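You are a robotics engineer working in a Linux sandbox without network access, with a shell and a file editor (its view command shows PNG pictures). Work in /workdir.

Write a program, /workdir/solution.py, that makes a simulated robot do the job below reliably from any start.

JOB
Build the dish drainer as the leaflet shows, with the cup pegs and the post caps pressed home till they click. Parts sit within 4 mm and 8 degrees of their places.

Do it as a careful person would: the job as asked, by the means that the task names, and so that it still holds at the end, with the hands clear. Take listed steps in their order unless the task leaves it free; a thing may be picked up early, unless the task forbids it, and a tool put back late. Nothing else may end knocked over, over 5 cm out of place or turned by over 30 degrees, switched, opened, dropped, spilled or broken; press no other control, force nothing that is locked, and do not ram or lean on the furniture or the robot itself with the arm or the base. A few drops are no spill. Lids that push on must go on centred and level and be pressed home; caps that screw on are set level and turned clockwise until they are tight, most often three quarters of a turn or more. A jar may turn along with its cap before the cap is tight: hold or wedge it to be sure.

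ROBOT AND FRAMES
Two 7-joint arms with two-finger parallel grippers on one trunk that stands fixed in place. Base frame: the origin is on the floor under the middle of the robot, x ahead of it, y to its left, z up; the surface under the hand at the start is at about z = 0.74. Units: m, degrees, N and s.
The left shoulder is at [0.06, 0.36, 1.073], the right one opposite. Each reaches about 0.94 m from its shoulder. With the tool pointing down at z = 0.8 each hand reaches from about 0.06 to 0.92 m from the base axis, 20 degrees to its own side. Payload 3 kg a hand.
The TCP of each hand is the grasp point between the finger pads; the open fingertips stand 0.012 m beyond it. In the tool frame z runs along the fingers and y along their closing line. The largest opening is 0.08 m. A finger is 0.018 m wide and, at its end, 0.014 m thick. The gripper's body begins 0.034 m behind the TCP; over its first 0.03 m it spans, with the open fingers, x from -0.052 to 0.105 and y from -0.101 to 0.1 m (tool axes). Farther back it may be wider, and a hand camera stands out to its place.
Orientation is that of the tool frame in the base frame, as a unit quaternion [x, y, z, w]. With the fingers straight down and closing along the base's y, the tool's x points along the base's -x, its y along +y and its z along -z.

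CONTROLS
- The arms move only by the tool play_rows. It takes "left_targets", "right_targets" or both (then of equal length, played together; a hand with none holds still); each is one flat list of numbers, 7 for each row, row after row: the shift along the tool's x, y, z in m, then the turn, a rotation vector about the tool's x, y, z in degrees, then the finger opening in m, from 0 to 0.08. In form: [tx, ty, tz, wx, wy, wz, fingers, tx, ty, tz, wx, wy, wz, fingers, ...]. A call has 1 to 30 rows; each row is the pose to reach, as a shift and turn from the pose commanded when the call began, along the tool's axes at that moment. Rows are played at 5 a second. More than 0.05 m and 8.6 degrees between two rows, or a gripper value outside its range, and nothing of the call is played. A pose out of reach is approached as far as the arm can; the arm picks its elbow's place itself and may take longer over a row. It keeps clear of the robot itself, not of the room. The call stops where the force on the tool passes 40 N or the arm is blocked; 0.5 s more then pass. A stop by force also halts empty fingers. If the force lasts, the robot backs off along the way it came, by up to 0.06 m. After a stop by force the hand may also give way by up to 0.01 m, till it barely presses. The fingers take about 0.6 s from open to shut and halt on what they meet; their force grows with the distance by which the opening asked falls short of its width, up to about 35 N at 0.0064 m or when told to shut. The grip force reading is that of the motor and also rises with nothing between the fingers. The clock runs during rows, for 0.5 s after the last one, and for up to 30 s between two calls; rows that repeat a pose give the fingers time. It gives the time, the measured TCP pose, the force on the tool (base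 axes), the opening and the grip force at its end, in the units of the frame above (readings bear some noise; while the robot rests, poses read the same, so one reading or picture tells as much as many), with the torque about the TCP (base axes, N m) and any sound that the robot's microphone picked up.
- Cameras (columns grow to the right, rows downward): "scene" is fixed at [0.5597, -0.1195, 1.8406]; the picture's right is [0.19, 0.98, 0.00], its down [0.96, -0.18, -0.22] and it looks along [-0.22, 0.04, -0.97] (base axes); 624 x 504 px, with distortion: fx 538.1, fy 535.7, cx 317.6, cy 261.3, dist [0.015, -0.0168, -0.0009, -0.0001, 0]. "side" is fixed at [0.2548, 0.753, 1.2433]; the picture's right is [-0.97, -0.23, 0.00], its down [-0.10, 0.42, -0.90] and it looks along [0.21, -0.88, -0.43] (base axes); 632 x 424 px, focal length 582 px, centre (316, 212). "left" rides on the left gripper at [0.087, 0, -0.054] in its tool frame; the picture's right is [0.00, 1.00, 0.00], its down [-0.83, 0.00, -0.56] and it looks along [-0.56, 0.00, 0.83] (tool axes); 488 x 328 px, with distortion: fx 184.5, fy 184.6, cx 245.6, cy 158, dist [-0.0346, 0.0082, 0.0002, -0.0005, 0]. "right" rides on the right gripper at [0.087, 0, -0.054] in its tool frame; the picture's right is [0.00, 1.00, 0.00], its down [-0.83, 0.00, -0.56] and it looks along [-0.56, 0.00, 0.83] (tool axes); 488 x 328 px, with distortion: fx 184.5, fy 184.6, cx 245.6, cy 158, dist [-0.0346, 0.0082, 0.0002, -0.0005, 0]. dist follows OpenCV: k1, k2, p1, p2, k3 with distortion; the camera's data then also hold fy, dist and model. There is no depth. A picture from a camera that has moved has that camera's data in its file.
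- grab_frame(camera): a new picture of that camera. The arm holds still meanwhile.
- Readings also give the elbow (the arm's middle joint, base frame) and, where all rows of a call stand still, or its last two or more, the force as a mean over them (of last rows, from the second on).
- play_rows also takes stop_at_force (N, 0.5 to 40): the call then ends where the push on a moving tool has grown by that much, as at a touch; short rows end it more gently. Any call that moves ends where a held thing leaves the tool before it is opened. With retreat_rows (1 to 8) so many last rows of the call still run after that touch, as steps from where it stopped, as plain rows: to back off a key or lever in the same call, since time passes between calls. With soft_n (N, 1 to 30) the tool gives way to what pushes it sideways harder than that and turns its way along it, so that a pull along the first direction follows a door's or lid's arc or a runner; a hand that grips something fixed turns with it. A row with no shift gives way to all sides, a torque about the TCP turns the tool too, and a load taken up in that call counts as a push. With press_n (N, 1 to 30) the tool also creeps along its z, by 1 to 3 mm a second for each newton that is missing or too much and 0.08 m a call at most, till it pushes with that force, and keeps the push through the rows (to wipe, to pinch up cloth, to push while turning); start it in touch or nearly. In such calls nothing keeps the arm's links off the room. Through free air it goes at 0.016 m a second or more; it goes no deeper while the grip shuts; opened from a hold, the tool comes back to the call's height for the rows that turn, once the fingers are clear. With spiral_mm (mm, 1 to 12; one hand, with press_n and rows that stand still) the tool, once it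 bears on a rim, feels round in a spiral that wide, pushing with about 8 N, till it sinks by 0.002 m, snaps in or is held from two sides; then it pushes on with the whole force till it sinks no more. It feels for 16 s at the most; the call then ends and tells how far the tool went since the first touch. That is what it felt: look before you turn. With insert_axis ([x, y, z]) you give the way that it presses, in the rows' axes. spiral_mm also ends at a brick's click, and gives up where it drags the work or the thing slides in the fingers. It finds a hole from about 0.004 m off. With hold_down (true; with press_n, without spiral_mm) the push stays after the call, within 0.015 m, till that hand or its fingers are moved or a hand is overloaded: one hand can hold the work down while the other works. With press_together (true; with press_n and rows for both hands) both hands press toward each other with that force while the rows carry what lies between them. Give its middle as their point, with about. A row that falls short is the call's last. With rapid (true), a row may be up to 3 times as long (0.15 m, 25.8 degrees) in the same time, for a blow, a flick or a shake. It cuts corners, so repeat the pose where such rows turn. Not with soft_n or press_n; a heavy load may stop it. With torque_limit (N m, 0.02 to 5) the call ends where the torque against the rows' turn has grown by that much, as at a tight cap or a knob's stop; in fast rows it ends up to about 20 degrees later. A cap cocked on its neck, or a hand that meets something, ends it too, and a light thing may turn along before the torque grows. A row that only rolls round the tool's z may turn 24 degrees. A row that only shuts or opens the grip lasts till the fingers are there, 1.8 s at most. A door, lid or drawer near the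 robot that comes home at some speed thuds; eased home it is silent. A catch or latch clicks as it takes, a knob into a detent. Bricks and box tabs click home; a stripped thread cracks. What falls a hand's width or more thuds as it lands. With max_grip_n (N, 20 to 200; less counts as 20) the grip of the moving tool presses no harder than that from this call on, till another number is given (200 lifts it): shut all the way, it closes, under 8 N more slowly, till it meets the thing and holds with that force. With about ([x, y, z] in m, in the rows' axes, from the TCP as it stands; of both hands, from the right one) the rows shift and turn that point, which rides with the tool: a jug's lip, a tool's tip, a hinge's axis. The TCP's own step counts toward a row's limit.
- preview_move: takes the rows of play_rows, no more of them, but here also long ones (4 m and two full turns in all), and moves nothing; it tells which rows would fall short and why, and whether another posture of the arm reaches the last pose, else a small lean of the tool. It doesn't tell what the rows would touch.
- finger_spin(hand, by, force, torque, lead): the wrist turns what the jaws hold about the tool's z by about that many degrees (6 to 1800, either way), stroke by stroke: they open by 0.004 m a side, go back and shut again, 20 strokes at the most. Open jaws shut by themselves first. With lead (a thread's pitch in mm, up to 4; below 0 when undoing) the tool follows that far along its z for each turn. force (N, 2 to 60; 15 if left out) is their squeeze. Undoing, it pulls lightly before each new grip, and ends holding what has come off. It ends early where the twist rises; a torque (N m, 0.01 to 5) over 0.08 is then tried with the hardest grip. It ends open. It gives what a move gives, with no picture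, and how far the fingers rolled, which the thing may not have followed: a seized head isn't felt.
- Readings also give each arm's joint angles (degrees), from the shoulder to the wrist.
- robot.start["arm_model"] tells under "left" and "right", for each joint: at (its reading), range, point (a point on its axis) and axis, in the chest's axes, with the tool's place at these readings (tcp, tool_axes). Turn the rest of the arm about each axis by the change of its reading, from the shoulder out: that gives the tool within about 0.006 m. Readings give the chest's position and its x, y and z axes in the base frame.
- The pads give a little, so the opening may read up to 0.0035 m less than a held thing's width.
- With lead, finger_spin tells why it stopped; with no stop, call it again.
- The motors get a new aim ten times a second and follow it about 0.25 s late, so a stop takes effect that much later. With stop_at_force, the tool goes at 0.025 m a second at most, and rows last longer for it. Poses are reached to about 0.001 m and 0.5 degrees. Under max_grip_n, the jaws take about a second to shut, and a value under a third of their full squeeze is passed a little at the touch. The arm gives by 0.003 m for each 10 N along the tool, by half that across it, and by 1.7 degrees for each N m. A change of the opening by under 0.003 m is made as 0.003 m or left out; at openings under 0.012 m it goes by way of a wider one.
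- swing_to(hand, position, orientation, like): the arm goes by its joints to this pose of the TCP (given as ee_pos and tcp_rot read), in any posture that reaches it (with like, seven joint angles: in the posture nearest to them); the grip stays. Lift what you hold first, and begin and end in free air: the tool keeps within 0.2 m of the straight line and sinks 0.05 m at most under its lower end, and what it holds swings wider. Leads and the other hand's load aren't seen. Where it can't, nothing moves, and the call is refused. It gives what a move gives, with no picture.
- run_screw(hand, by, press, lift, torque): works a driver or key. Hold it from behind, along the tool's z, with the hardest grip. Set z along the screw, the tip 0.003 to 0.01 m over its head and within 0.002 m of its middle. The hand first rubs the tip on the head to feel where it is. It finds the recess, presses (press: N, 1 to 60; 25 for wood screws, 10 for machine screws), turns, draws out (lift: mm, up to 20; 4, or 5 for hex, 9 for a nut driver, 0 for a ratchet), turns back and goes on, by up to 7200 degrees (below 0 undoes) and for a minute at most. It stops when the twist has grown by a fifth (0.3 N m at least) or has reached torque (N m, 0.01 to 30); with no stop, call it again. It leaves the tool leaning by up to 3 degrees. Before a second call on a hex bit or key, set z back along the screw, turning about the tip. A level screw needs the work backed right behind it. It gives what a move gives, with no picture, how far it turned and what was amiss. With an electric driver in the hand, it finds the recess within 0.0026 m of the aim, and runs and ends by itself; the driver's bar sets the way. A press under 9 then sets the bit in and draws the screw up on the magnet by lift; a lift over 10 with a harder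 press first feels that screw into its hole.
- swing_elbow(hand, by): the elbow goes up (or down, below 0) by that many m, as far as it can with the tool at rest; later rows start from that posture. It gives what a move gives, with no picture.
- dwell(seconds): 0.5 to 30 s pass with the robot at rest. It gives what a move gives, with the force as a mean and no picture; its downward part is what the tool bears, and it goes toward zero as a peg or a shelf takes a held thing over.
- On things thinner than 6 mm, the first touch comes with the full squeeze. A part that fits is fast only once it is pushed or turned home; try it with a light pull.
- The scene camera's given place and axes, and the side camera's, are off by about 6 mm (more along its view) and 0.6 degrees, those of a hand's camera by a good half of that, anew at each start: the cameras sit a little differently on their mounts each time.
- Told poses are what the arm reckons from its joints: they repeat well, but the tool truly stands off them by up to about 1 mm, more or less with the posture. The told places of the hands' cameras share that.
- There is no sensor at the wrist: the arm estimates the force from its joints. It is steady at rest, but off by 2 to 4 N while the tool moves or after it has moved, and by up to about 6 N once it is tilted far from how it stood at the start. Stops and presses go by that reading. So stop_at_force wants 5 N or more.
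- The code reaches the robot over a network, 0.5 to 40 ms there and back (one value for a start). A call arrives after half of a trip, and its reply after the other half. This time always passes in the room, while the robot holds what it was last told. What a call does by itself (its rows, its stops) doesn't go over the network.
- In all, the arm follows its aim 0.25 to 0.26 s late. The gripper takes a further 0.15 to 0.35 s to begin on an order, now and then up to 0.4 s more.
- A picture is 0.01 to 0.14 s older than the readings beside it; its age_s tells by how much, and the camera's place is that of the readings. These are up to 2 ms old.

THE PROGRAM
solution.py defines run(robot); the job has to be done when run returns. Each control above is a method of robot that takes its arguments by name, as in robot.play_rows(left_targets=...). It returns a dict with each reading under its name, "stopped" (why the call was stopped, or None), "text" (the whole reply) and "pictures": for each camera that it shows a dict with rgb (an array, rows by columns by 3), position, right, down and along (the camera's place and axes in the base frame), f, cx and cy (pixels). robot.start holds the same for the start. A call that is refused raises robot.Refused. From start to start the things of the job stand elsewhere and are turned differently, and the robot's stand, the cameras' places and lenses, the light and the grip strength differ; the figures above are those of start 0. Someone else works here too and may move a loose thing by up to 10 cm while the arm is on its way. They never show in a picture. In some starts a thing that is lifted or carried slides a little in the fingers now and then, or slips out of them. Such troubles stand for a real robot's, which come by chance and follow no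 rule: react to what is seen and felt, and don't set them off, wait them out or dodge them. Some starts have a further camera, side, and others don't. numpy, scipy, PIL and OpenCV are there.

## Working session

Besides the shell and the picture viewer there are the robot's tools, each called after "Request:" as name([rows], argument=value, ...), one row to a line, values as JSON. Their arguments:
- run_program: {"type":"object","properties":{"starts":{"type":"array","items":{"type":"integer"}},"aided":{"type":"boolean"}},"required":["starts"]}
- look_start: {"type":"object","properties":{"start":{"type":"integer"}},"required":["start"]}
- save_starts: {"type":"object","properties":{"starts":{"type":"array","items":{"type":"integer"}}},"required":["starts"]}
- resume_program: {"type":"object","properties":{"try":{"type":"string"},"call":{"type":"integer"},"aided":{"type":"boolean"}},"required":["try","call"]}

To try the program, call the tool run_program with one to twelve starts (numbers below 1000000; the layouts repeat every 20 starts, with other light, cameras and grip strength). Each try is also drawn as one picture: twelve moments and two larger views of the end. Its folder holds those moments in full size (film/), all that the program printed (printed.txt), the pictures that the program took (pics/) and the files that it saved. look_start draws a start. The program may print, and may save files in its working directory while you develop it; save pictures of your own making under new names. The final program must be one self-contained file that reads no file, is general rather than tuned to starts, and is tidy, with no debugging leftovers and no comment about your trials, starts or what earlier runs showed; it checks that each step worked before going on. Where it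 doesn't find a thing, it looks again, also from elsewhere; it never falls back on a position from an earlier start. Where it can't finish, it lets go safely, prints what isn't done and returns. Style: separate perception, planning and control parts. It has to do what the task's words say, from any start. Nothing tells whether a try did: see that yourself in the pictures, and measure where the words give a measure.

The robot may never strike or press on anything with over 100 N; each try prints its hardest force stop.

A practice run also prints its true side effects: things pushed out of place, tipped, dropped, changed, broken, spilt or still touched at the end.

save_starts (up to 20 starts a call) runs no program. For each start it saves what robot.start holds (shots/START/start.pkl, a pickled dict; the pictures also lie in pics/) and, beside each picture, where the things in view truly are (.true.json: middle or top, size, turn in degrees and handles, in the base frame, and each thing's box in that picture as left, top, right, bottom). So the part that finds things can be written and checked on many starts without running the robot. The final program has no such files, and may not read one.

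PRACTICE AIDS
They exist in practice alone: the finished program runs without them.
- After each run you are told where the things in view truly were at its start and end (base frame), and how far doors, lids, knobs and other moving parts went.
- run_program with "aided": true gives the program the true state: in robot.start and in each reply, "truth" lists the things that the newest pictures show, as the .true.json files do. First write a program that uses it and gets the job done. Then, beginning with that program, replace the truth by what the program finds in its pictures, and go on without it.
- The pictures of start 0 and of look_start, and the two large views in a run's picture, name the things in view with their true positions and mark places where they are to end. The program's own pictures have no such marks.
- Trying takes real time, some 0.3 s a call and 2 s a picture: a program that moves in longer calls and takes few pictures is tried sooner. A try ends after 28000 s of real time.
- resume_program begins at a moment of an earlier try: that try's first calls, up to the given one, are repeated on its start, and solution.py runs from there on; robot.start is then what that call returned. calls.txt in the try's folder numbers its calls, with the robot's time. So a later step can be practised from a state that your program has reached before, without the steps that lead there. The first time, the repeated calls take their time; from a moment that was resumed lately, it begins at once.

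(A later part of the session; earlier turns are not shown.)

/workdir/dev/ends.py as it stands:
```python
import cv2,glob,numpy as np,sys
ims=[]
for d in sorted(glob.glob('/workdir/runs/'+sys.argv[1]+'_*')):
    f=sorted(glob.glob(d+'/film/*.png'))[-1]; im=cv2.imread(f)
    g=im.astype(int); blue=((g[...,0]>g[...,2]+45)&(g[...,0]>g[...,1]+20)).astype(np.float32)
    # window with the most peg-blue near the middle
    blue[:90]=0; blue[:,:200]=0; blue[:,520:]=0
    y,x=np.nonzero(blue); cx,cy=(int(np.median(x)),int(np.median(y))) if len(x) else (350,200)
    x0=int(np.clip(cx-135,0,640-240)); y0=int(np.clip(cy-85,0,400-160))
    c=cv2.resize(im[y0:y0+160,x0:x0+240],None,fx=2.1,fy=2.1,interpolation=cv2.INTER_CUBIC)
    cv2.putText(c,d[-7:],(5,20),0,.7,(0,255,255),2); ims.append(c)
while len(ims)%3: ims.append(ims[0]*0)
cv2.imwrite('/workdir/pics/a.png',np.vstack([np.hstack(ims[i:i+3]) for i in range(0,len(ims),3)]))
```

View /workdir/pics/a.png

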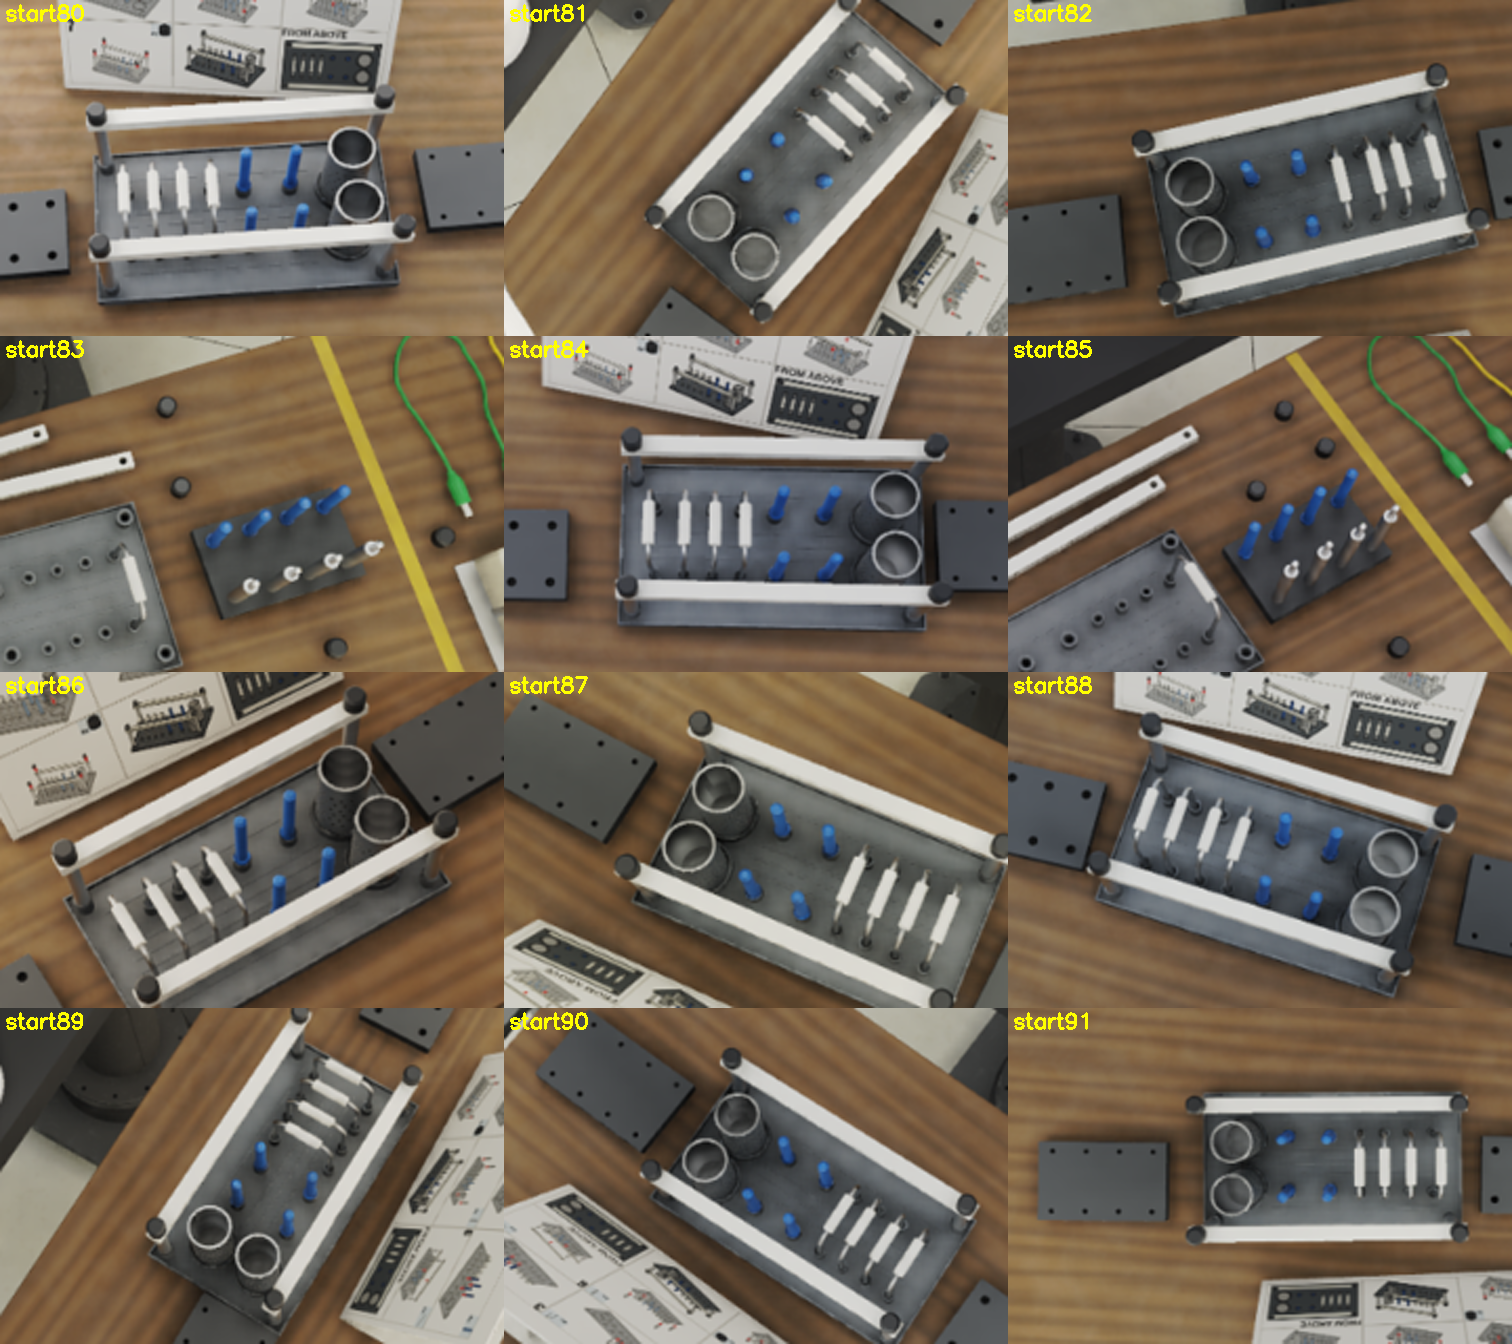

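Request:
run_program(starts=[92,93,94,95,96,97,98,99,120,121])

```text
start 92: the program ran to its end; ended at 1053 s after 536 calls; force stops 0; side effects: none; picture: runs/059_start92/film.png
truly, at the start (base frame, m): drainer base middle [0.508, -0.158, 0.755], turned -95.0 degrees; plate hoop middle [0.516, -0.401, 0.791], turned -90.0 degrees; corner post middle [0.536, 0.219, 0.809], turned -90.0 degrees; plate hoop middle [0.516, -0.447, 0.791], turned -90.0 degrees; corner post middle [0.536, 0.173, 0.809], turned -90.0 degrees; plate hoop middle [0.516, -0.493, 0.791], turned -90.0 degrees; corner post middle [0.536, 0.127, 0.809], turned -90.0 degrees; plate hoop middle [0.516, -0.539, 0.791], turned -90.0 degrees; corner post middle [0.536, 0.081, 0.809], turned -90.0 degrees; cutlery pot middle [0.322, -0.437, 0.79], turned -18.0 degrees; side rail middle [0.29, -0.153, 0.747], turned -89.0 degrees; cutlery pot middle [0.347, -0.542, 0.79], turned -2.0 degrees; side rail middle [0.354, -0.202, 0.747], turned -91.0 degrees; cup peg middle [0.466, 0.219, 0.792], turned -90.0 degrees; post cap middle [0.578, 0.086, 0.749], turned -18.0 degrees; cup peg middle [0.466, 0.173, 0.792], turned -90.0 degrees
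truly, at the end (base frame, m): drainer base middle [0.508, -0.158, 0.755], turned -95.0 degrees; plate hoop middle [0.52, -0.019, 0.797], turned -95.0 degrees; corner post middle [0.44, 0.013, 0.816], turned -109.0 degrees; plate hoop middle [0.517, -0.053, 0.797], turned -95.0 degrees; corner post middle [0.412, -0.315, 0.816], turned -154.0 degrees; plate hoop middle [0.514, -0.086, 0.797], turned -94.0 degrees; corner post middle [0.603, -0.001, 0.816], turned -140.0 degrees; plate hoop middle [0.511, -0.12, 0.797], turned -95.0 degrees; corner post middle [0.576, -0.329, 0.816], turned -155.0 degrees; cutlery pot middle [0.464, -0.281, 0.8], turned -127.0 degrees; side rail middle [0.589, -0.165, 0.862], turned -95.0 degrees; cutlery pot middle [0.531, -0.287, 0.8], turned 24.0 degrees; side rail middle [0.426, -0.151, 0.862], turned -95.0 degrees; cup peg middle [0.47, -0.159, 0.799], turned -110.0 degrees; post cap middle [0.412, -0.315, 0.878], turned -63.0 degrees; cup peg middle [0.465, -0.217, 0.799], turned -109.0 degrees

start 93: the program ran to its end; ended at 934 s after 519 calls; force stops 0; side effects: none; picture: runs/059_start93/film.png
truly, at the start (base frame, m): drainer base middle [0.479, -0.129, 0.755], turned -91.0 degrees; plate hoop middle [0.516, -0.351, 0.791], turned -90.0 degrees; corner post middle [0.536, 0.269, 0.809], turned -90.0 degrees; plate hoop middle [0.516, -0.397, 0.791], turned -90.0 degrees; corner post middle [0.536, 0.223, 0.809], turned -90.0 degrees; plate hoop middle [0.516, -0.443, 0.791], turned -90.0 degrees; corner post middle [0.536, 0.177, 0.809], turned -90.0 degrees; plate hoop middle [0.516, -0.489, 0.791], turned -90.0 degrees; corner post middle [0.536, 0.131, 0.809], turned -90.0 degrees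; cutlery pot middle [0.397, -0.406, 0.79], turned -74.0 degrees; side rail middle [0.284, -0.087, 0.747], turned -90.0 degrees; cutlery pot middle [0.308, -0.425, 0.79], turned -136.0 degrees; side rail middle [0.346, -0.129, 0.747], turned -89.0 degrees; cup peg middle [0.466, 0.269, 0.792], turned -90.0 degrees; post cap middle [0.552, 0.345, 0.749], turned 115.0 degrees; cup peg middle [0.466, 0.223, 0.792], turned -90.0 degrees
truly, at the end (base frame, m): drainer base middle [0.479, -0.129, 0.755], turned -91.0 degrees; plate hoop middle [0.482, 0.014, 0.797], turned -91.0 degrees; corner post middle [0.401, 0.037, 0.816], turned -106.0 degrees; plate hoop middle [0.481, -0.024, 0.797], turned -91.0 degrees; corner post middle [0.393, -0.292, 0.816], turned -151.0 degrees; plate hoop middle [0.48, -0.057, 0.797], turned -91.0 degrees; corner post middle [0.564, 0.034, 0.816], turned -136.0 degrees; plate hoop middle [0.48, -0.092, 0.797], turned -91.0 degrees; corner post middle [0.557, -0.296, 0.816], turned -151.0 degrees; cutlery pot middle [0.51, -0.256, 0.8], turned -61.0 degrees; side rail middle [0.56, -0.131, 0.862], turned -91.0 degrees; cutlery pot middle [0.443, -0.254, 0.8], turned 103.0 degrees; side rail middle [0.397, -0.127, 0.862], turned -91.0 degrees; cup peg middle [0.441, -0.133, 0.799], turned -107.0 degrees; post cap middle [0.393, -0.292, 0.878], turned -11.0 degrees; cup peg middle [0.44, -0.191, 0.799], turned -107.0 degrees

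start 94: the program ran to its end; ended at 883 s after 497 calls; force stops 0; side effects: none; picture: runs/059_start94/film.png
truly, at the start (base frame, m): drainer base middle [0.488, -0.271, 0.755], turned -90.0 degrees; plate hoop middle [0.516, -0.501, 0.791], turned -90.0 degrees; corner post middle [0.536, 0.119, 0.809], turned -90.0 degrees; plate hoop middle [0.516, -0.547, 0.791], turned -90.0 degrees; corner post middle [0.536, 0.073, 0.809], turned -90.0 degrees; plate hoop middle [0.516, -0.593, 0.791], turned -90.0 degrees; corner post middle [0.536, 0.027, 0.809], turned -90.0 degrees; plate hoop middle [0.516, -0.639, 0.791], turned -90.0 degrees; corner post middle [0.536, -0.019, 0.809], turned -90.0 degrees; cutlery pot middle [0.358, -0.518, 0.79], turned -96.0 degrees; side rail middle [0.287, -0.223, 0.747], turned -91.0 degrees; cutlery pot middle [0.318, -0.597, 0.79], turned -79.0 degrees; side rail middle [0.352, -0.293, 0.747], turned -91.0 degrees; cup peg middle [0.466, 0.119, 0.792], turned -90.0 degrees; post cap middle [0.394, -0.016, 0.749], turned 43.0 degrees; cup peg middle [0.466, 0.073, 0.792], turned -90.0 degrees
truly, at the end (base frame, m): drainer base middle [0.488, -0.271, 0.755], turned -90.0 degrees; plate hoop middle [0.488, -0.129, 0.797], turned -90.0 degrees; corner post middle [0.406, -0.436, 0.816], turned -150.0 degrees; plate hoop middle [0.488, -0.166, 0.797], turned -90.0 degrees; corner post middle [0.406, -0.106, 0.816], turned -89.0 degrees; plate hoop middle [0.488, -0.199, 0.797], turned -90.0 degrees; corner post middle [0.571, -0.107, 0.816], turned -45.0 degrees; plate hoop middle [0.488, -0.234, 0.797], turned -90.0 degrees; corner post middle [0.57, -0.436, 0.816], turned -150.0 degrees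; cutlery pot middle [0.522, -0.398, 0.8], turned -81.0 degrees; side rail middle [0.407, -0.271, 0.862], turned -90.0 degrees; cutlery pot middle [0.454, -0.398, 0.8], turned -79.0 degrees; side rail middle [0.571, -0.272, 0.862], turned -90.0 degrees; cup peg middle [0.45, -0.276, 0.799], turned -90.0 degrees; post cap middle [0.571, -0.107, 0.878], turned 43.0 degrees; cup peg middle [0.451, -0.333, 0.799], turned -90.0 degrees

start 95: the program ran to its end; ended at 841 s after 478 calls; force stops 0; side effects: none; picture: runs/059_start95/film.png
truly, at the start (base frame, m): drainer base middle [0.506, -0.19, 0.755], turned -93.0 degrees; plate hoop middle [0.516, -0.451, 0.791], turned -90.0 degrees; corner post middle [0.536, 0.169, 0.809], turned -90.0 degrees; plate hoop middle [0.516, -0.497, 0.791], turned -90.0 degrees; corner post middle [0.536, 0.123, 0.809], turned -90.0 degrees; plate hoop middle [0.516, -0.543, 0.791], turned -90.0 degrees; corner post middle [0.536, 0.077, 0.809], turned -90.0 degrees; plate hoop middle [0.516, -0.589, 0.791], turned -90.0 degrees; corner post middle [0.536, 0.031, 0.809], turned -90.0 degrees; cutlery pot middle [0.385, -0.446, 0.79], turned -57.0 degrees; side rail middle [0.287, -0.223, 0.747], turned -85.0 degrees; cutlery pot middle [0.386, -0.542, 0.79], turned 146.0 degrees; side rail middle [0.348, -0.21, 0.747], turned -87.0 degrees; cup peg middle [0.466, 0.169, 0.792], turned -90.0 degrees; post cap middle [0.315, 0.1, 0.749], turned 25.0 degrees; cup peg middle [0.466, 0.123, 0.792], turned -90.0 degrees
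truly, at the end (base frame, m): drainer base middle [0.506, -0.19, 0.755], turned -93.0 degrees; plate hoop middle [0.514, -0.047, 0.797], turned 87.0 degrees; corner post middle [0.434, -0.021, 0.816], turned -93.0 degrees; plate hoop middle [0.512, -0.084, 0.797], turned -93.0 degrees; corner post middle [0.415, -0.35, 0.816], turned -152.0 degrees; plate hoop middle [0.51, -0.118, 0.797], turned -93.0 degrees; corner post middle [0.597, -0.03, 0.816], turned -49.0 degrees; plate hoop middle [0.509, -0.152, 0.797], turned -93.0 degrees; corner post middle [0.579, -0.359, 0.816], turned -152.0 degrees; cutlery pot middle [0.533, -0.318, 0.8], turned -45.0 degrees; side rail middle [0.424, -0.185, 0.862], turned -93.0 degrees; cutlery pot middle [0.465, -0.314, 0.8], turned 143.0 degrees; side rail middle [0.588, -0.194, 0.862], turned -93.0 degrees; cup peg middle [0.469, -0.192, 0.799], turned -94.0 degrees; post cap middle [0.597, -0.03, 0.878], turned 77.0 degrees; cup peg middle [0.465, -0.25, 0.799], turned -109.0 degrees

start 96: the program ran to its end; ended at 944 s after 505 calls; force stops 0; side effects: none; picture: runs/059_start96/film.png
truly, at the start (base frame, m): drainer base middle [0.509, -0.175, 0.755], turned -91.0 degrees; plate hoop middle [0.516, -0.401, 0.791], turned -90.0 degrees; corner post middle [0.536, 0.219, 0.809], turned -90.0 degrees; plate hoop middle [0.516, -0.447, 0.791], turned -90.0 degrees; corner post middle [0.536, 0.173, 0.809], turned -90.0 degrees; plate hoop middle [0.516, -0.493, 0.791], turned -90.0 degrees; corner post middle [0.536, 0.127, 0.809], turned -90.0 degrees; plate hoop middle [0.516, -0.539, 0.791], turned -90.0 degrees; corner post middle [0.536, 0.081, 0.809], turned -90.0 degrees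; cutlery pot middle [0.339, -0.421, 0.79], turned -54.0 degrees; side rail middle [0.296, -0.178, 0.747], turned -91.0 degrees; cutlery pot middle [0.35, -0.576, 0.79], turned -21.0 degrees; side rail middle [0.357, -0.155, 0.747], turned -87.0 degrees; cup peg middle [0.466, 0.219, 0.792], turned -90.0 degrees; post cap middle [0.344, 0.157, 0.749], turned 43.0 degrees; cup peg middle [0.466, 0.173, 0.792], turned -90.0 degrees
truly, at the end (base frame, m): drainer base middle [0.509, -0.175, 0.755], turned -91.0 degrees; plate hoop middle [0.511, -0.032, 0.797], turned -91.0 degrees; corner post middle [0.429, -0.009, 0.816], turned -106.0 degrees; plate hoop middle [0.51, -0.069, 0.797], turned -91.0 degrees; corner post middle [0.424, -0.338, 0.816], turned -152.0 degrees; plate hoop middle [0.51, -0.103, 0.797], turned -91.0 degrees; corner post middle [0.593, -0.011, 0.816], turned -136.0 degrees; plate hoop middle [0.509, -0.135, 0.797], turned -91.0 degrees; corner post middle [0.588, -0.341, 0.816], turned -149.0 degrees; cutlery pot middle [0.541, -0.301, 0.8], turned -24.0 degrees; side rail middle [0.591, -0.177, 0.862], turned -91.0 degrees; cutlery pot middle [0.473, -0.301, 0.8], turned 69.0 degrees; side rail middle [0.427, -0.173, 0.862], turned -91.0 degrees; cup peg middle [0.471, -0.179, 0.799], turned -106.0 degrees; post cap middle [0.593, -0.011, 0.878], turned 92.0 degrees; cup peg middle [0.47, -0.237, 0.799], turned -106.0 degrees

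start 97: the program ran to its end; ended at 923 s after 512 calls; force stops 0; side effects: none; picture: runs/059_start97/film.png
truly, at the start (base frame, m): drainer base middle [0.509, -0.161, 0.755], turned -93.0 degrees; plate hoop middle [0.516, -0.401, 0.791], turned -90.0 degrees; corner post middle [0.536, 0.219, 0.809], turned -90.0 degrees; plate hoop middle [0.516, -0.447, 0.791], turned -90.0 degrees; corner post middle [0.536, 0.173, 0.809], turned -90.0 degrees; plate hoop middle [0.516, -0.493, 0.791], turned -90.0 degrees; corner post middle [0.536, 0.127, 0.809], turned -90.0 degrees; plate hoop middle [0.516, -0.539, 0.791], turned -90.0 degrees; corner post middle [0.536, 0.081, 0.809], turned -90.0 degrees; cutlery pot middle [0.297, -0.395, 0.79], turned 91.0 degrees; side rail middle [0.292, -0.126, 0.747], turned -87.0 degrees; cutlery pot middle [0.327, -0.497, 0.79], turned 52.0 degrees; side rail middle [0.359, -0.238, 0.747], turned 91.0 degrees; cup peg middle [0.466, 0.219, 0.792], turned -90.0 degrees; post cap middle [0.365, 0.136, 0.749], turned 32.0 degrees; cup peg middle [0.466, 0.173, 0.792], turned -90.0 degrees
truly, at the end (base frame, m): drainer base middle [0.509, -0.161, 0.755], turned -93.0 degrees; plate hoop middle [0.518, -0.021, 0.797], turned -93.0 degrees; corner post middle [0.437, 0.009, 0.816], turned -108.0 degrees; plate hoop middle [0.516, -0.056, 0.797], turned -93.0 degrees; corner post middle [0.417, -0.321, 0.816], turned -153.0 degrees; plate hoop middle [0.514, -0.089, 0.797], turned -94.0 degrees; corner post middle [0.601, -0.001, 0.816], turned -138.0 degrees; plate hoop middle [0.512, -0.121, 0.797], turned -93.0 degrees; corner post middle [0.581, -0.331, 0.816], turned -153.0 degrees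; cutlery pot middle [0.468, -0.285, 0.8], turned -63.0 degrees; side rail middle [0.592, -0.166, 0.862], turned -93.0 degrees; cutlery pot middle [0.536, -0.289, 0.8], turned 78.0 degrees; side rail middle [0.427, -0.156, 0.862], turned 86.0 degrees; cup peg middle [0.471, -0.163, 0.799], turned -109.0 degrees; post cap middle [0.601, -0.001, 0.878], turned 83.0 degrees; cup peg middle [0.468, -0.221, 0.799], turned -109.0 degrees

start 98: the program ran to its end; ended at 988 s after 558 calls; force stops 0; side effects: none; picture: runs/059_start98/film.png
truly, at the start (base frame, m): drainer base middle [0.611, -0.055, 0.755], turned -90.0 degrees; plate hoop middle [0.616, -0.301, 0.791], turned -90.0 degrees; corner post middle [0.636, 0.319, 0.809], turned -90.0 degrees; plate hoop middle [0.616, -0.347, 0.791], turned -90.0 degrees; corner post middle [0.636, 0.273, 0.809], turned -90.0 degrees; plate hoop middle [0.616, -0.393, 0.791], turned -90.0 degrees; corner post middle [0.636, 0.227, 0.809], turned -90.0 degrees; plate hoop middle [0.616, -0.439, 0.791], turned -90.0 degrees; corner post middle [0.636, 0.181, 0.809], turned -90.0 degrees; cutlery pot middle [0.404, -0.297, 0.79], turned 27.0 degrees; side rail middle [0.386, -0.065, 0.747], turned -92.0 degrees; cutlery pot middle [0.44, -0.421, 0.79], turned 116.0 degrees; side rail middle [0.469, -0.012, 0.747], turned -94.0 degrees; cup peg middle [0.566, 0.319, 0.792], turned -90.0 degrees; post cap middle [0.748, 0.237, 0.749], turned -161.0 degrees; cup peg middle [0.566, 0.273, 0.792], turned -90.0 degrees
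truly, at the end (base frame, m): drainer base middle [0.611, -0.055, 0.755], turned -90.0 degrees; plate hoop middle [0.61, 0.087, 0.797], turned -90.0 degrees; corner post middle [0.528, 0.109, 0.816], turned -105.0 degrees; plate hoop middle [0.611, 0.051, 0.797], turned -89.0 degrees; corner post middle [0.531, -0.221, 0.816], turned -148.0 degrees; plate hoop middle [0.611, 0.016, 0.797], turned -90.0 degrees; corner post middle [0.692, 0.11, 0.816], turned -45.0 degrees; plate hoop middle [0.611, -0.017, 0.797], turned -90.0 degrees; corner post middle [0.694, -0.22, 0.816], turned -104.0 degrees; cutlery pot middle [0.647, -0.182, 0.8], turned 42.0 degrees; side rail middle [0.694, -0.055, 0.862], turned -89.0 degrees; cutlery pot middle [0.579, -0.182, 0.8], turned 101.0 degrees; side rail middle [0.53, -0.056, 0.862], turned -90.0 degrees; cup peg middle [0.574, -0.06, 0.799], turned -104.0 degrees; post cap middle [0.528, 0.109, 0.878], turned -171.0 degrees; cup peg middle [0.575, -0.118, 0.799], turned -102.0 degrees

start 99: the program ran to its end; ended at 918 s after 520 calls; force stops 0; side effects: none; picture: runs/059_start99/film.png
truly, at the start (base frame, m): drainer base middle [0.498, -0.243, 0.755], turned -95.0 degrees; plate hoop middle [0.516, -0.501, 0.791], turned -90.0 degrees; corner post middle [0.536, 0.119, 0.809], turned -90.0 degrees; plate hoop middle [0.516, -0.547, 0.791], turned -90.0 degrees; corner post middle [0.536, 0.073, 0.809], turned -90.0 degrees; plate hoop middle [0.516, -0.593, 0.791], turned -90.0 degrees; corner post middle [0.536, 0.027, 0.809], turned -90.0 degrees; plate hoop middle [0.516, -0.639, 0.791], turned -90.0 degrees; corner post middle [0.536, -0.019, 0.809], turned -90.0 degrees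; cutlery pot middle [0.699, -0.547, 0.79], turned -134.0 degrees; side rail middle [0.302, -0.155, 0.747], turned 93.0 degrees; cutlery pot middle [0.344, -0.598, 0.79], turned -100.0 degrees; side rail middle [0.352, -0.273, 0.747], turned -90.0 degrees; cup peg middle [0.466, 0.119, 0.792], turned -90.0 degrees; post cap middle [0.356, 0.177, 0.749], turned -134.0 degrees; cup peg middle [0.466, 0.073, 0.792], turned -90.0 degrees
truly, at the end (base frame, m): drainer base middle [0.498, -0.243, 0.755], turned -95.0 degrees; plate hoop middle [0.51, -0.104, 0.797], turned -95.0 degrees; corner post middle [0.402, -0.4, 0.816], turned -155.0 degrees; plate hoop middle [0.507, -0.135, 0.797], turned -95.0 degrees; corner post middle [0.431, -0.072, 0.816], turned -95.0 degrees; plate hoop middle [0.504, -0.172, 0.797], turned -95.0 degrees; corner post middle [0.594, -0.086, 0.816], turned -140.0 degrees; plate hoop middle [0.501, -0.206, 0.797], turned -95.0 degrees; corner post middle [0.565, -0.415, 0.816], turned -154.0 degrees; cutlery pot middle [0.521, -0.372, 0.8], turned -125.0 degrees; side rail middle [0.58, -0.25, 0.862], turned 85.0 degrees; cutlery pot middle [0.453, -0.366, 0.8], turned -104.0 degrees; side rail middle [0.416, -0.237, 0.862], turned -95.0 degrees; cup peg middle [0.46, -0.244, 0.799], turned -96.0 degrees; post cap middle [0.402, -0.4, 0.878], turned -83.0 degrees; cup peg middle [0.455, -0.302, 0.799], turned -110.0 degrees

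start 120: the program ran to its end; ended at 904 s after 330 calls; force stops 0; side effects: none; picture: runs/059_start120/film.png
truly, at the start (base frame, m): drainer base middle [0.497, -0.105, 0.755], turned -91.0 degrees; plate hoop middle [0.516, -0.351, 0.791], turned -90.0 degrees; corner post middle [0.536, 0.269, 0.809], turned -90.0 degrees; plate hoop middle [0.516, -0.397, 0.791], turned -90.0 degrees; corner post middle [0.536, 0.223, 0.809], turned -90.0 degrees; plate hoop middle [0.516, -0.443, 0.791], turned -90.0 degrees; corner post middle [0.536, 0.177, 0.809], turned -90.0 degrees; plate hoop middle [0.516, -0.489, 0.791], turned -90.0 degrees; corner post middle [0.536, 0.131, 0.809], turned -90.0 degrees; cutlery pot middle [0.367, -0.387, 0.79], turned -129.0 degrees; side rail middle [0.293, -0.209, 0.747], turned -87.0 degrees; cutlery pot middle [0.418, -0.504, 0.79], turned 91.0 degrees; side rail middle [0.338, -0.111, 0.747], turned -91.0 degrees; cup peg middle [0.466, 0.269, 0.792], turned -90.0 degrees; post cap middle [0.371, 0.18, 0.749], turned -102.0 degrees; cup peg middle [0.466, 0.223, 0.792], turned -90.0 degrees
truly, at the end (base frame, m): drainer base middle [0.498, -0.105, 0.755], turned -91.0 degrees; plate hoop middle [0.501, 0.035, 0.797], turned -91.0 degrees; corner post middle [0.536, 0.269, 0.809], turned -90.0 degrees; plate hoop middle [0.5, 0.001, 0.797], turned -91.0 degrees; corner post middle [0.536, 0.223, 0.809], turned -90.0 degrees; plate hoop middle [0.499, -0.03, 0.797], turned -91.0 degrees; corner post middle [0.536, 0.177, 0.809], turned -90.0 degrees; plate hoop middle [0.482, -0.054, 0.793], turned -91.0 degrees; corner post middle [0.536, 0.131, 0.809], turned -90.0 degrees; cutlery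 pot middle [0.367, -0.387, 0.79], turned -129.0 degrees; side rail middle [0.293, -0.209, 0.747], turned -87.0 degrees; cutlery pot middle [0.418, -0.504, 0.79], turned 91.0 degrees; side rail middle [0.338, -0.111, 0.747], turned -91.0 degrees; cup peg middle [0.466, 0.269, 0.792], turned -90.0 degrees; post cap middle [0.371, 0.18, 0.749], turned -102.0 degrees; cup peg middle [0.466, 0.223, 0.792], turned -90.0 degrees
Gave up: no further plate hoop was found that the hands can get at.
Not fitted: 1 x plate hoop.
Not fitted: 4 x cup peg.
Not fitted: 2 x cutlery pot.
Not fitted: 4 x corner post.
Not fitted: 2 x side rail.
Not fitted: 4 x post cap.

start 121: the program ran to its end; ended at 859 s after 490 calls; force stops 0; side effects: none; picture: runs/059_start121/film.png
truly, at the start (base frame, m): drainer base middle [0.498, -0.256, 0.755], turned -96.0 degrees; plate hoop middle [0.516, -0.501, 0.791], turned -90.0 degrees; corner post middle [0.536, 0.119, 0.809], turned -90.0 degrees; plate hoop middle [0.516, -0.547, 0.791], turned -90.0 degrees; corner post middle [0.536, 0.073, 0.809], turned -90.0 degrees; plate hoop middle [0.516, -0.593, 0.791], turned -90.0 degrees; corner post middle [0.536, 0.027, 0.809], turned -90.0 degrees; plate hoop middle [0.516, -0.639, 0.791], turned -90.0 degrees; corner post middle [0.536, -0.019, 0.809], turned -90.0 degrees; cutlery pot middle [0.402, -0.552, 0.79], turned -57.0 degrees; side rail middle [0.301, -0.244, 0.747], turned -85.0 degrees; cutlery pot middle [0.314, -0.611, 0.79], turned 3.0 degrees; side rail middle [0.353, -0.26, 0.747], turned -90.0 degrees; cup peg middle [0.466, 0.119, 0.792], turned -90.0 degrees; post cap middle [0.357, 0.069, 0.749], turned 150.0 degrees; cup peg middle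 [0.466, 0.073, 0.792], turned -90.0 degrees
truly, at the end (base frame, m): drainer base middle [0.498, -0.256, 0.755], turned -96.0 degrees; plate hoop middle [0.509, -0.148, 0.797], turned -96.0 degrees; corner post middle [0.401, -0.412, 0.816], turned -155.0 degrees; plate hoop middle [0.505, -0.185, 0.797], turned -95.0 degrees; corner post middle [0.433, -0.083, 0.816], turned -95.0 degrees; plate hoop middle [0.502, -0.218, 0.797], turned -96.0 degrees; corner post middle [0.596, -0.099, 0.816], turned -140.0 degrees; plate hoop middle [0.512, -0.114, 0.797], turned -96.0 degrees; corner post middle [0.564, -0.428, 0.816], turned -155.0 degrees; cutlery pot middle [0.52, -0.385, 0.8], turned -32.0 degrees; side rail middle [0.417, -0.248, 0.862], turned -96.0 degrees; cutlery pot middle [0.452, -0.379, 0.8], turned -3.0 degrees; side rail middle [0.58, -0.264, 0.862], turned -95.0 degrees; cup peg middle [0.46, -0.256, 0.799], turned -99.0 degrees; post cap middle [0.564, -0.428, 0.878], turned -165.0 degrees; cup peg middle [0.455, -0.314, 0.799], turned -80.0 degrees
```

```bash
cd /workdir && wc -c runs/059_start*/printed.txt; python3 dev/ends.py 059; ls runs/059_start120/pics/*.png | xargs -n1 basename | tr '\n' ' '; sed -n 95,200p runs/059_start120/calls.txt | sed 's/ s play_rows/P/; s/ s grab_frame/G/' | tr '\n' ';'
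```

```text
232 runs/059_start120/printed.txt
  0 runs/059_start121/printed.txt
  0 runs/059_start92/printed.txt
  0 runs/059_start93/printed.txt
  0 runs/059_start94/printed.txt
  0 runs/059_start95/printed.txt
  0 runs/059_start96/printed.txt
  0 runs/059_start97/printed.txt
  0 runs/059_start98/printed.txt
  0 runs/059_start99/printed.txt
232 total
000_left.png 000_right.png 000_scene.png 000_side.png 006_scene.png 009_left.png 011_left.png 014_left.png 016_left.png 019_left.png 022_left.png 024_left.png 028_right.png 031_right.png 033_right.png 035_right.png 038_right.png 041_right.png 043_right.png 047_left.png 050_left.png 052_left.png 054_left.png 056_left.png 060_right.png 063_right.png 067_right.png 071_right.png 073_right.png 077_right.png 080_right.png 082_right.png 085_right.png 087_right.png 092_right.png 095_right.png 098_right.png 101_right.png 104_right.png 107_right.png 109_right.png 112_right.png 116_right.png 120_right.png 122_right.png 125_right.png 129_right.png 131_right.png 133_right.png 136_right.png 140_right.png 143_right.png 146_right.png 149_right.png 152_right.png 154_right.png 161_right.png 164_right.png 166_right.png 169_right.png 173_right.png 175_right.png 178_right.png 180_right.png 182_right.png 185_right.png 187_right.png 191_left.png 193_left.png 195_left.png 197_left.png 199_left.png 203_right.png 205_right.png 207_right.png 209_right.png 211_right.png 215_left.png 217_left.png 219_left.png 221_left.png 223_left.png 227_right.png 229_right.png 231_right.png 233_right.png 235_right.png 238_right.png 240_right.png 242_right.png 244_right.png 246_right.png 249_right.png 251_right.png 253_right.png 255_right.png 257_right.png 261_left.png 263_left.png 265_left.png 267_left.png 269_left.png 273_right.png 275_right.png 277_right.png 279_right.png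 281_right.png 285_left.png 287_left.png 289_left.png 291_left.png 293_left.png 297_right.png 299_right.png 301_right.png 303_right.png 305_right.png 308_right.png 310_right.png 312_right.png 314_right.png 316_right.png 318_right.png 320_right.png 322_right.png 324_right.png 326_right.png 330_left.png 332_left.png 334_left.png 336_left.png 338_left.png 341_left.png 343_left.png 345_left.png 347_left.png 349_left.png 351_left.png 353_left.png 355_left.png 357_left.png 360_left.png 362_left.png 364_left.png 366_left.png 368_left.png 370_left.png 95 199.9P;96 199.9G;97 201.2P;98 206.5P;99 206.5G;100 208.6P;101 208.6G;102 210.1P;103 214.3P;104 214.3G;105 216.3P;106 217.4P;107 217.4G;108 218.5P;109 218.5G;110 223.6P;111 223.6G;112 229.1P;113 229.1G;114 230.1P;115 232.8P;116 234.3P;117 234.3G;118 235.7P;119 240.8P;120 240.8G;121 242.7P;122 242.7G;123 244.5P;124 247.5P;125 247.6G;126 249.9P;127 251.3P;128 251.3G;129 253.4P;130 253.4G;131 254.7P;132 257.7P;133 274.8P;134 276.5P;135 276.5G;136 278.8P;137 280.3P;138 280.3G;139 282.7P;140 282.7G;141 284.2P;142 288.0P;143 288.0G;144 290.0P;145 291.1P;146 291.1G;147 292.2P;148 292.2G;149 296.7P;150 301.3P;151 301.3G;152 303.3P;153 303.3G;154 305.2P;155 305.2G;156 307.6P;157 307.6G;158 309.5P;159 309.5G;160 343.2P;161 347.4P;162 347.4G;163 349.4P;164 349.4G;165 351.3P;166 351.3G;167 353.6P;168 353.6G;169 355.6P;170 355.6G;171 390.1P;172 393.9P;173 393.9G;174 395.8P;175 395.9G;176 397.8P;177 397.8G;178 400.1P;179 400.1G;180 402.1P;181 402.1G;182 430.6P;183 433.4P;184 433.4G;185 435.3P;186 435.3G;187 437.1P;188 437.1G;189 439.4P;190 439.4G;191 441.3P;192 441.3G;193 464.5P;194 466.5P;195 466.5G;196 468.2P;197 468.2G;198 470.1P;199 470.2G;200 472.9P;
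```

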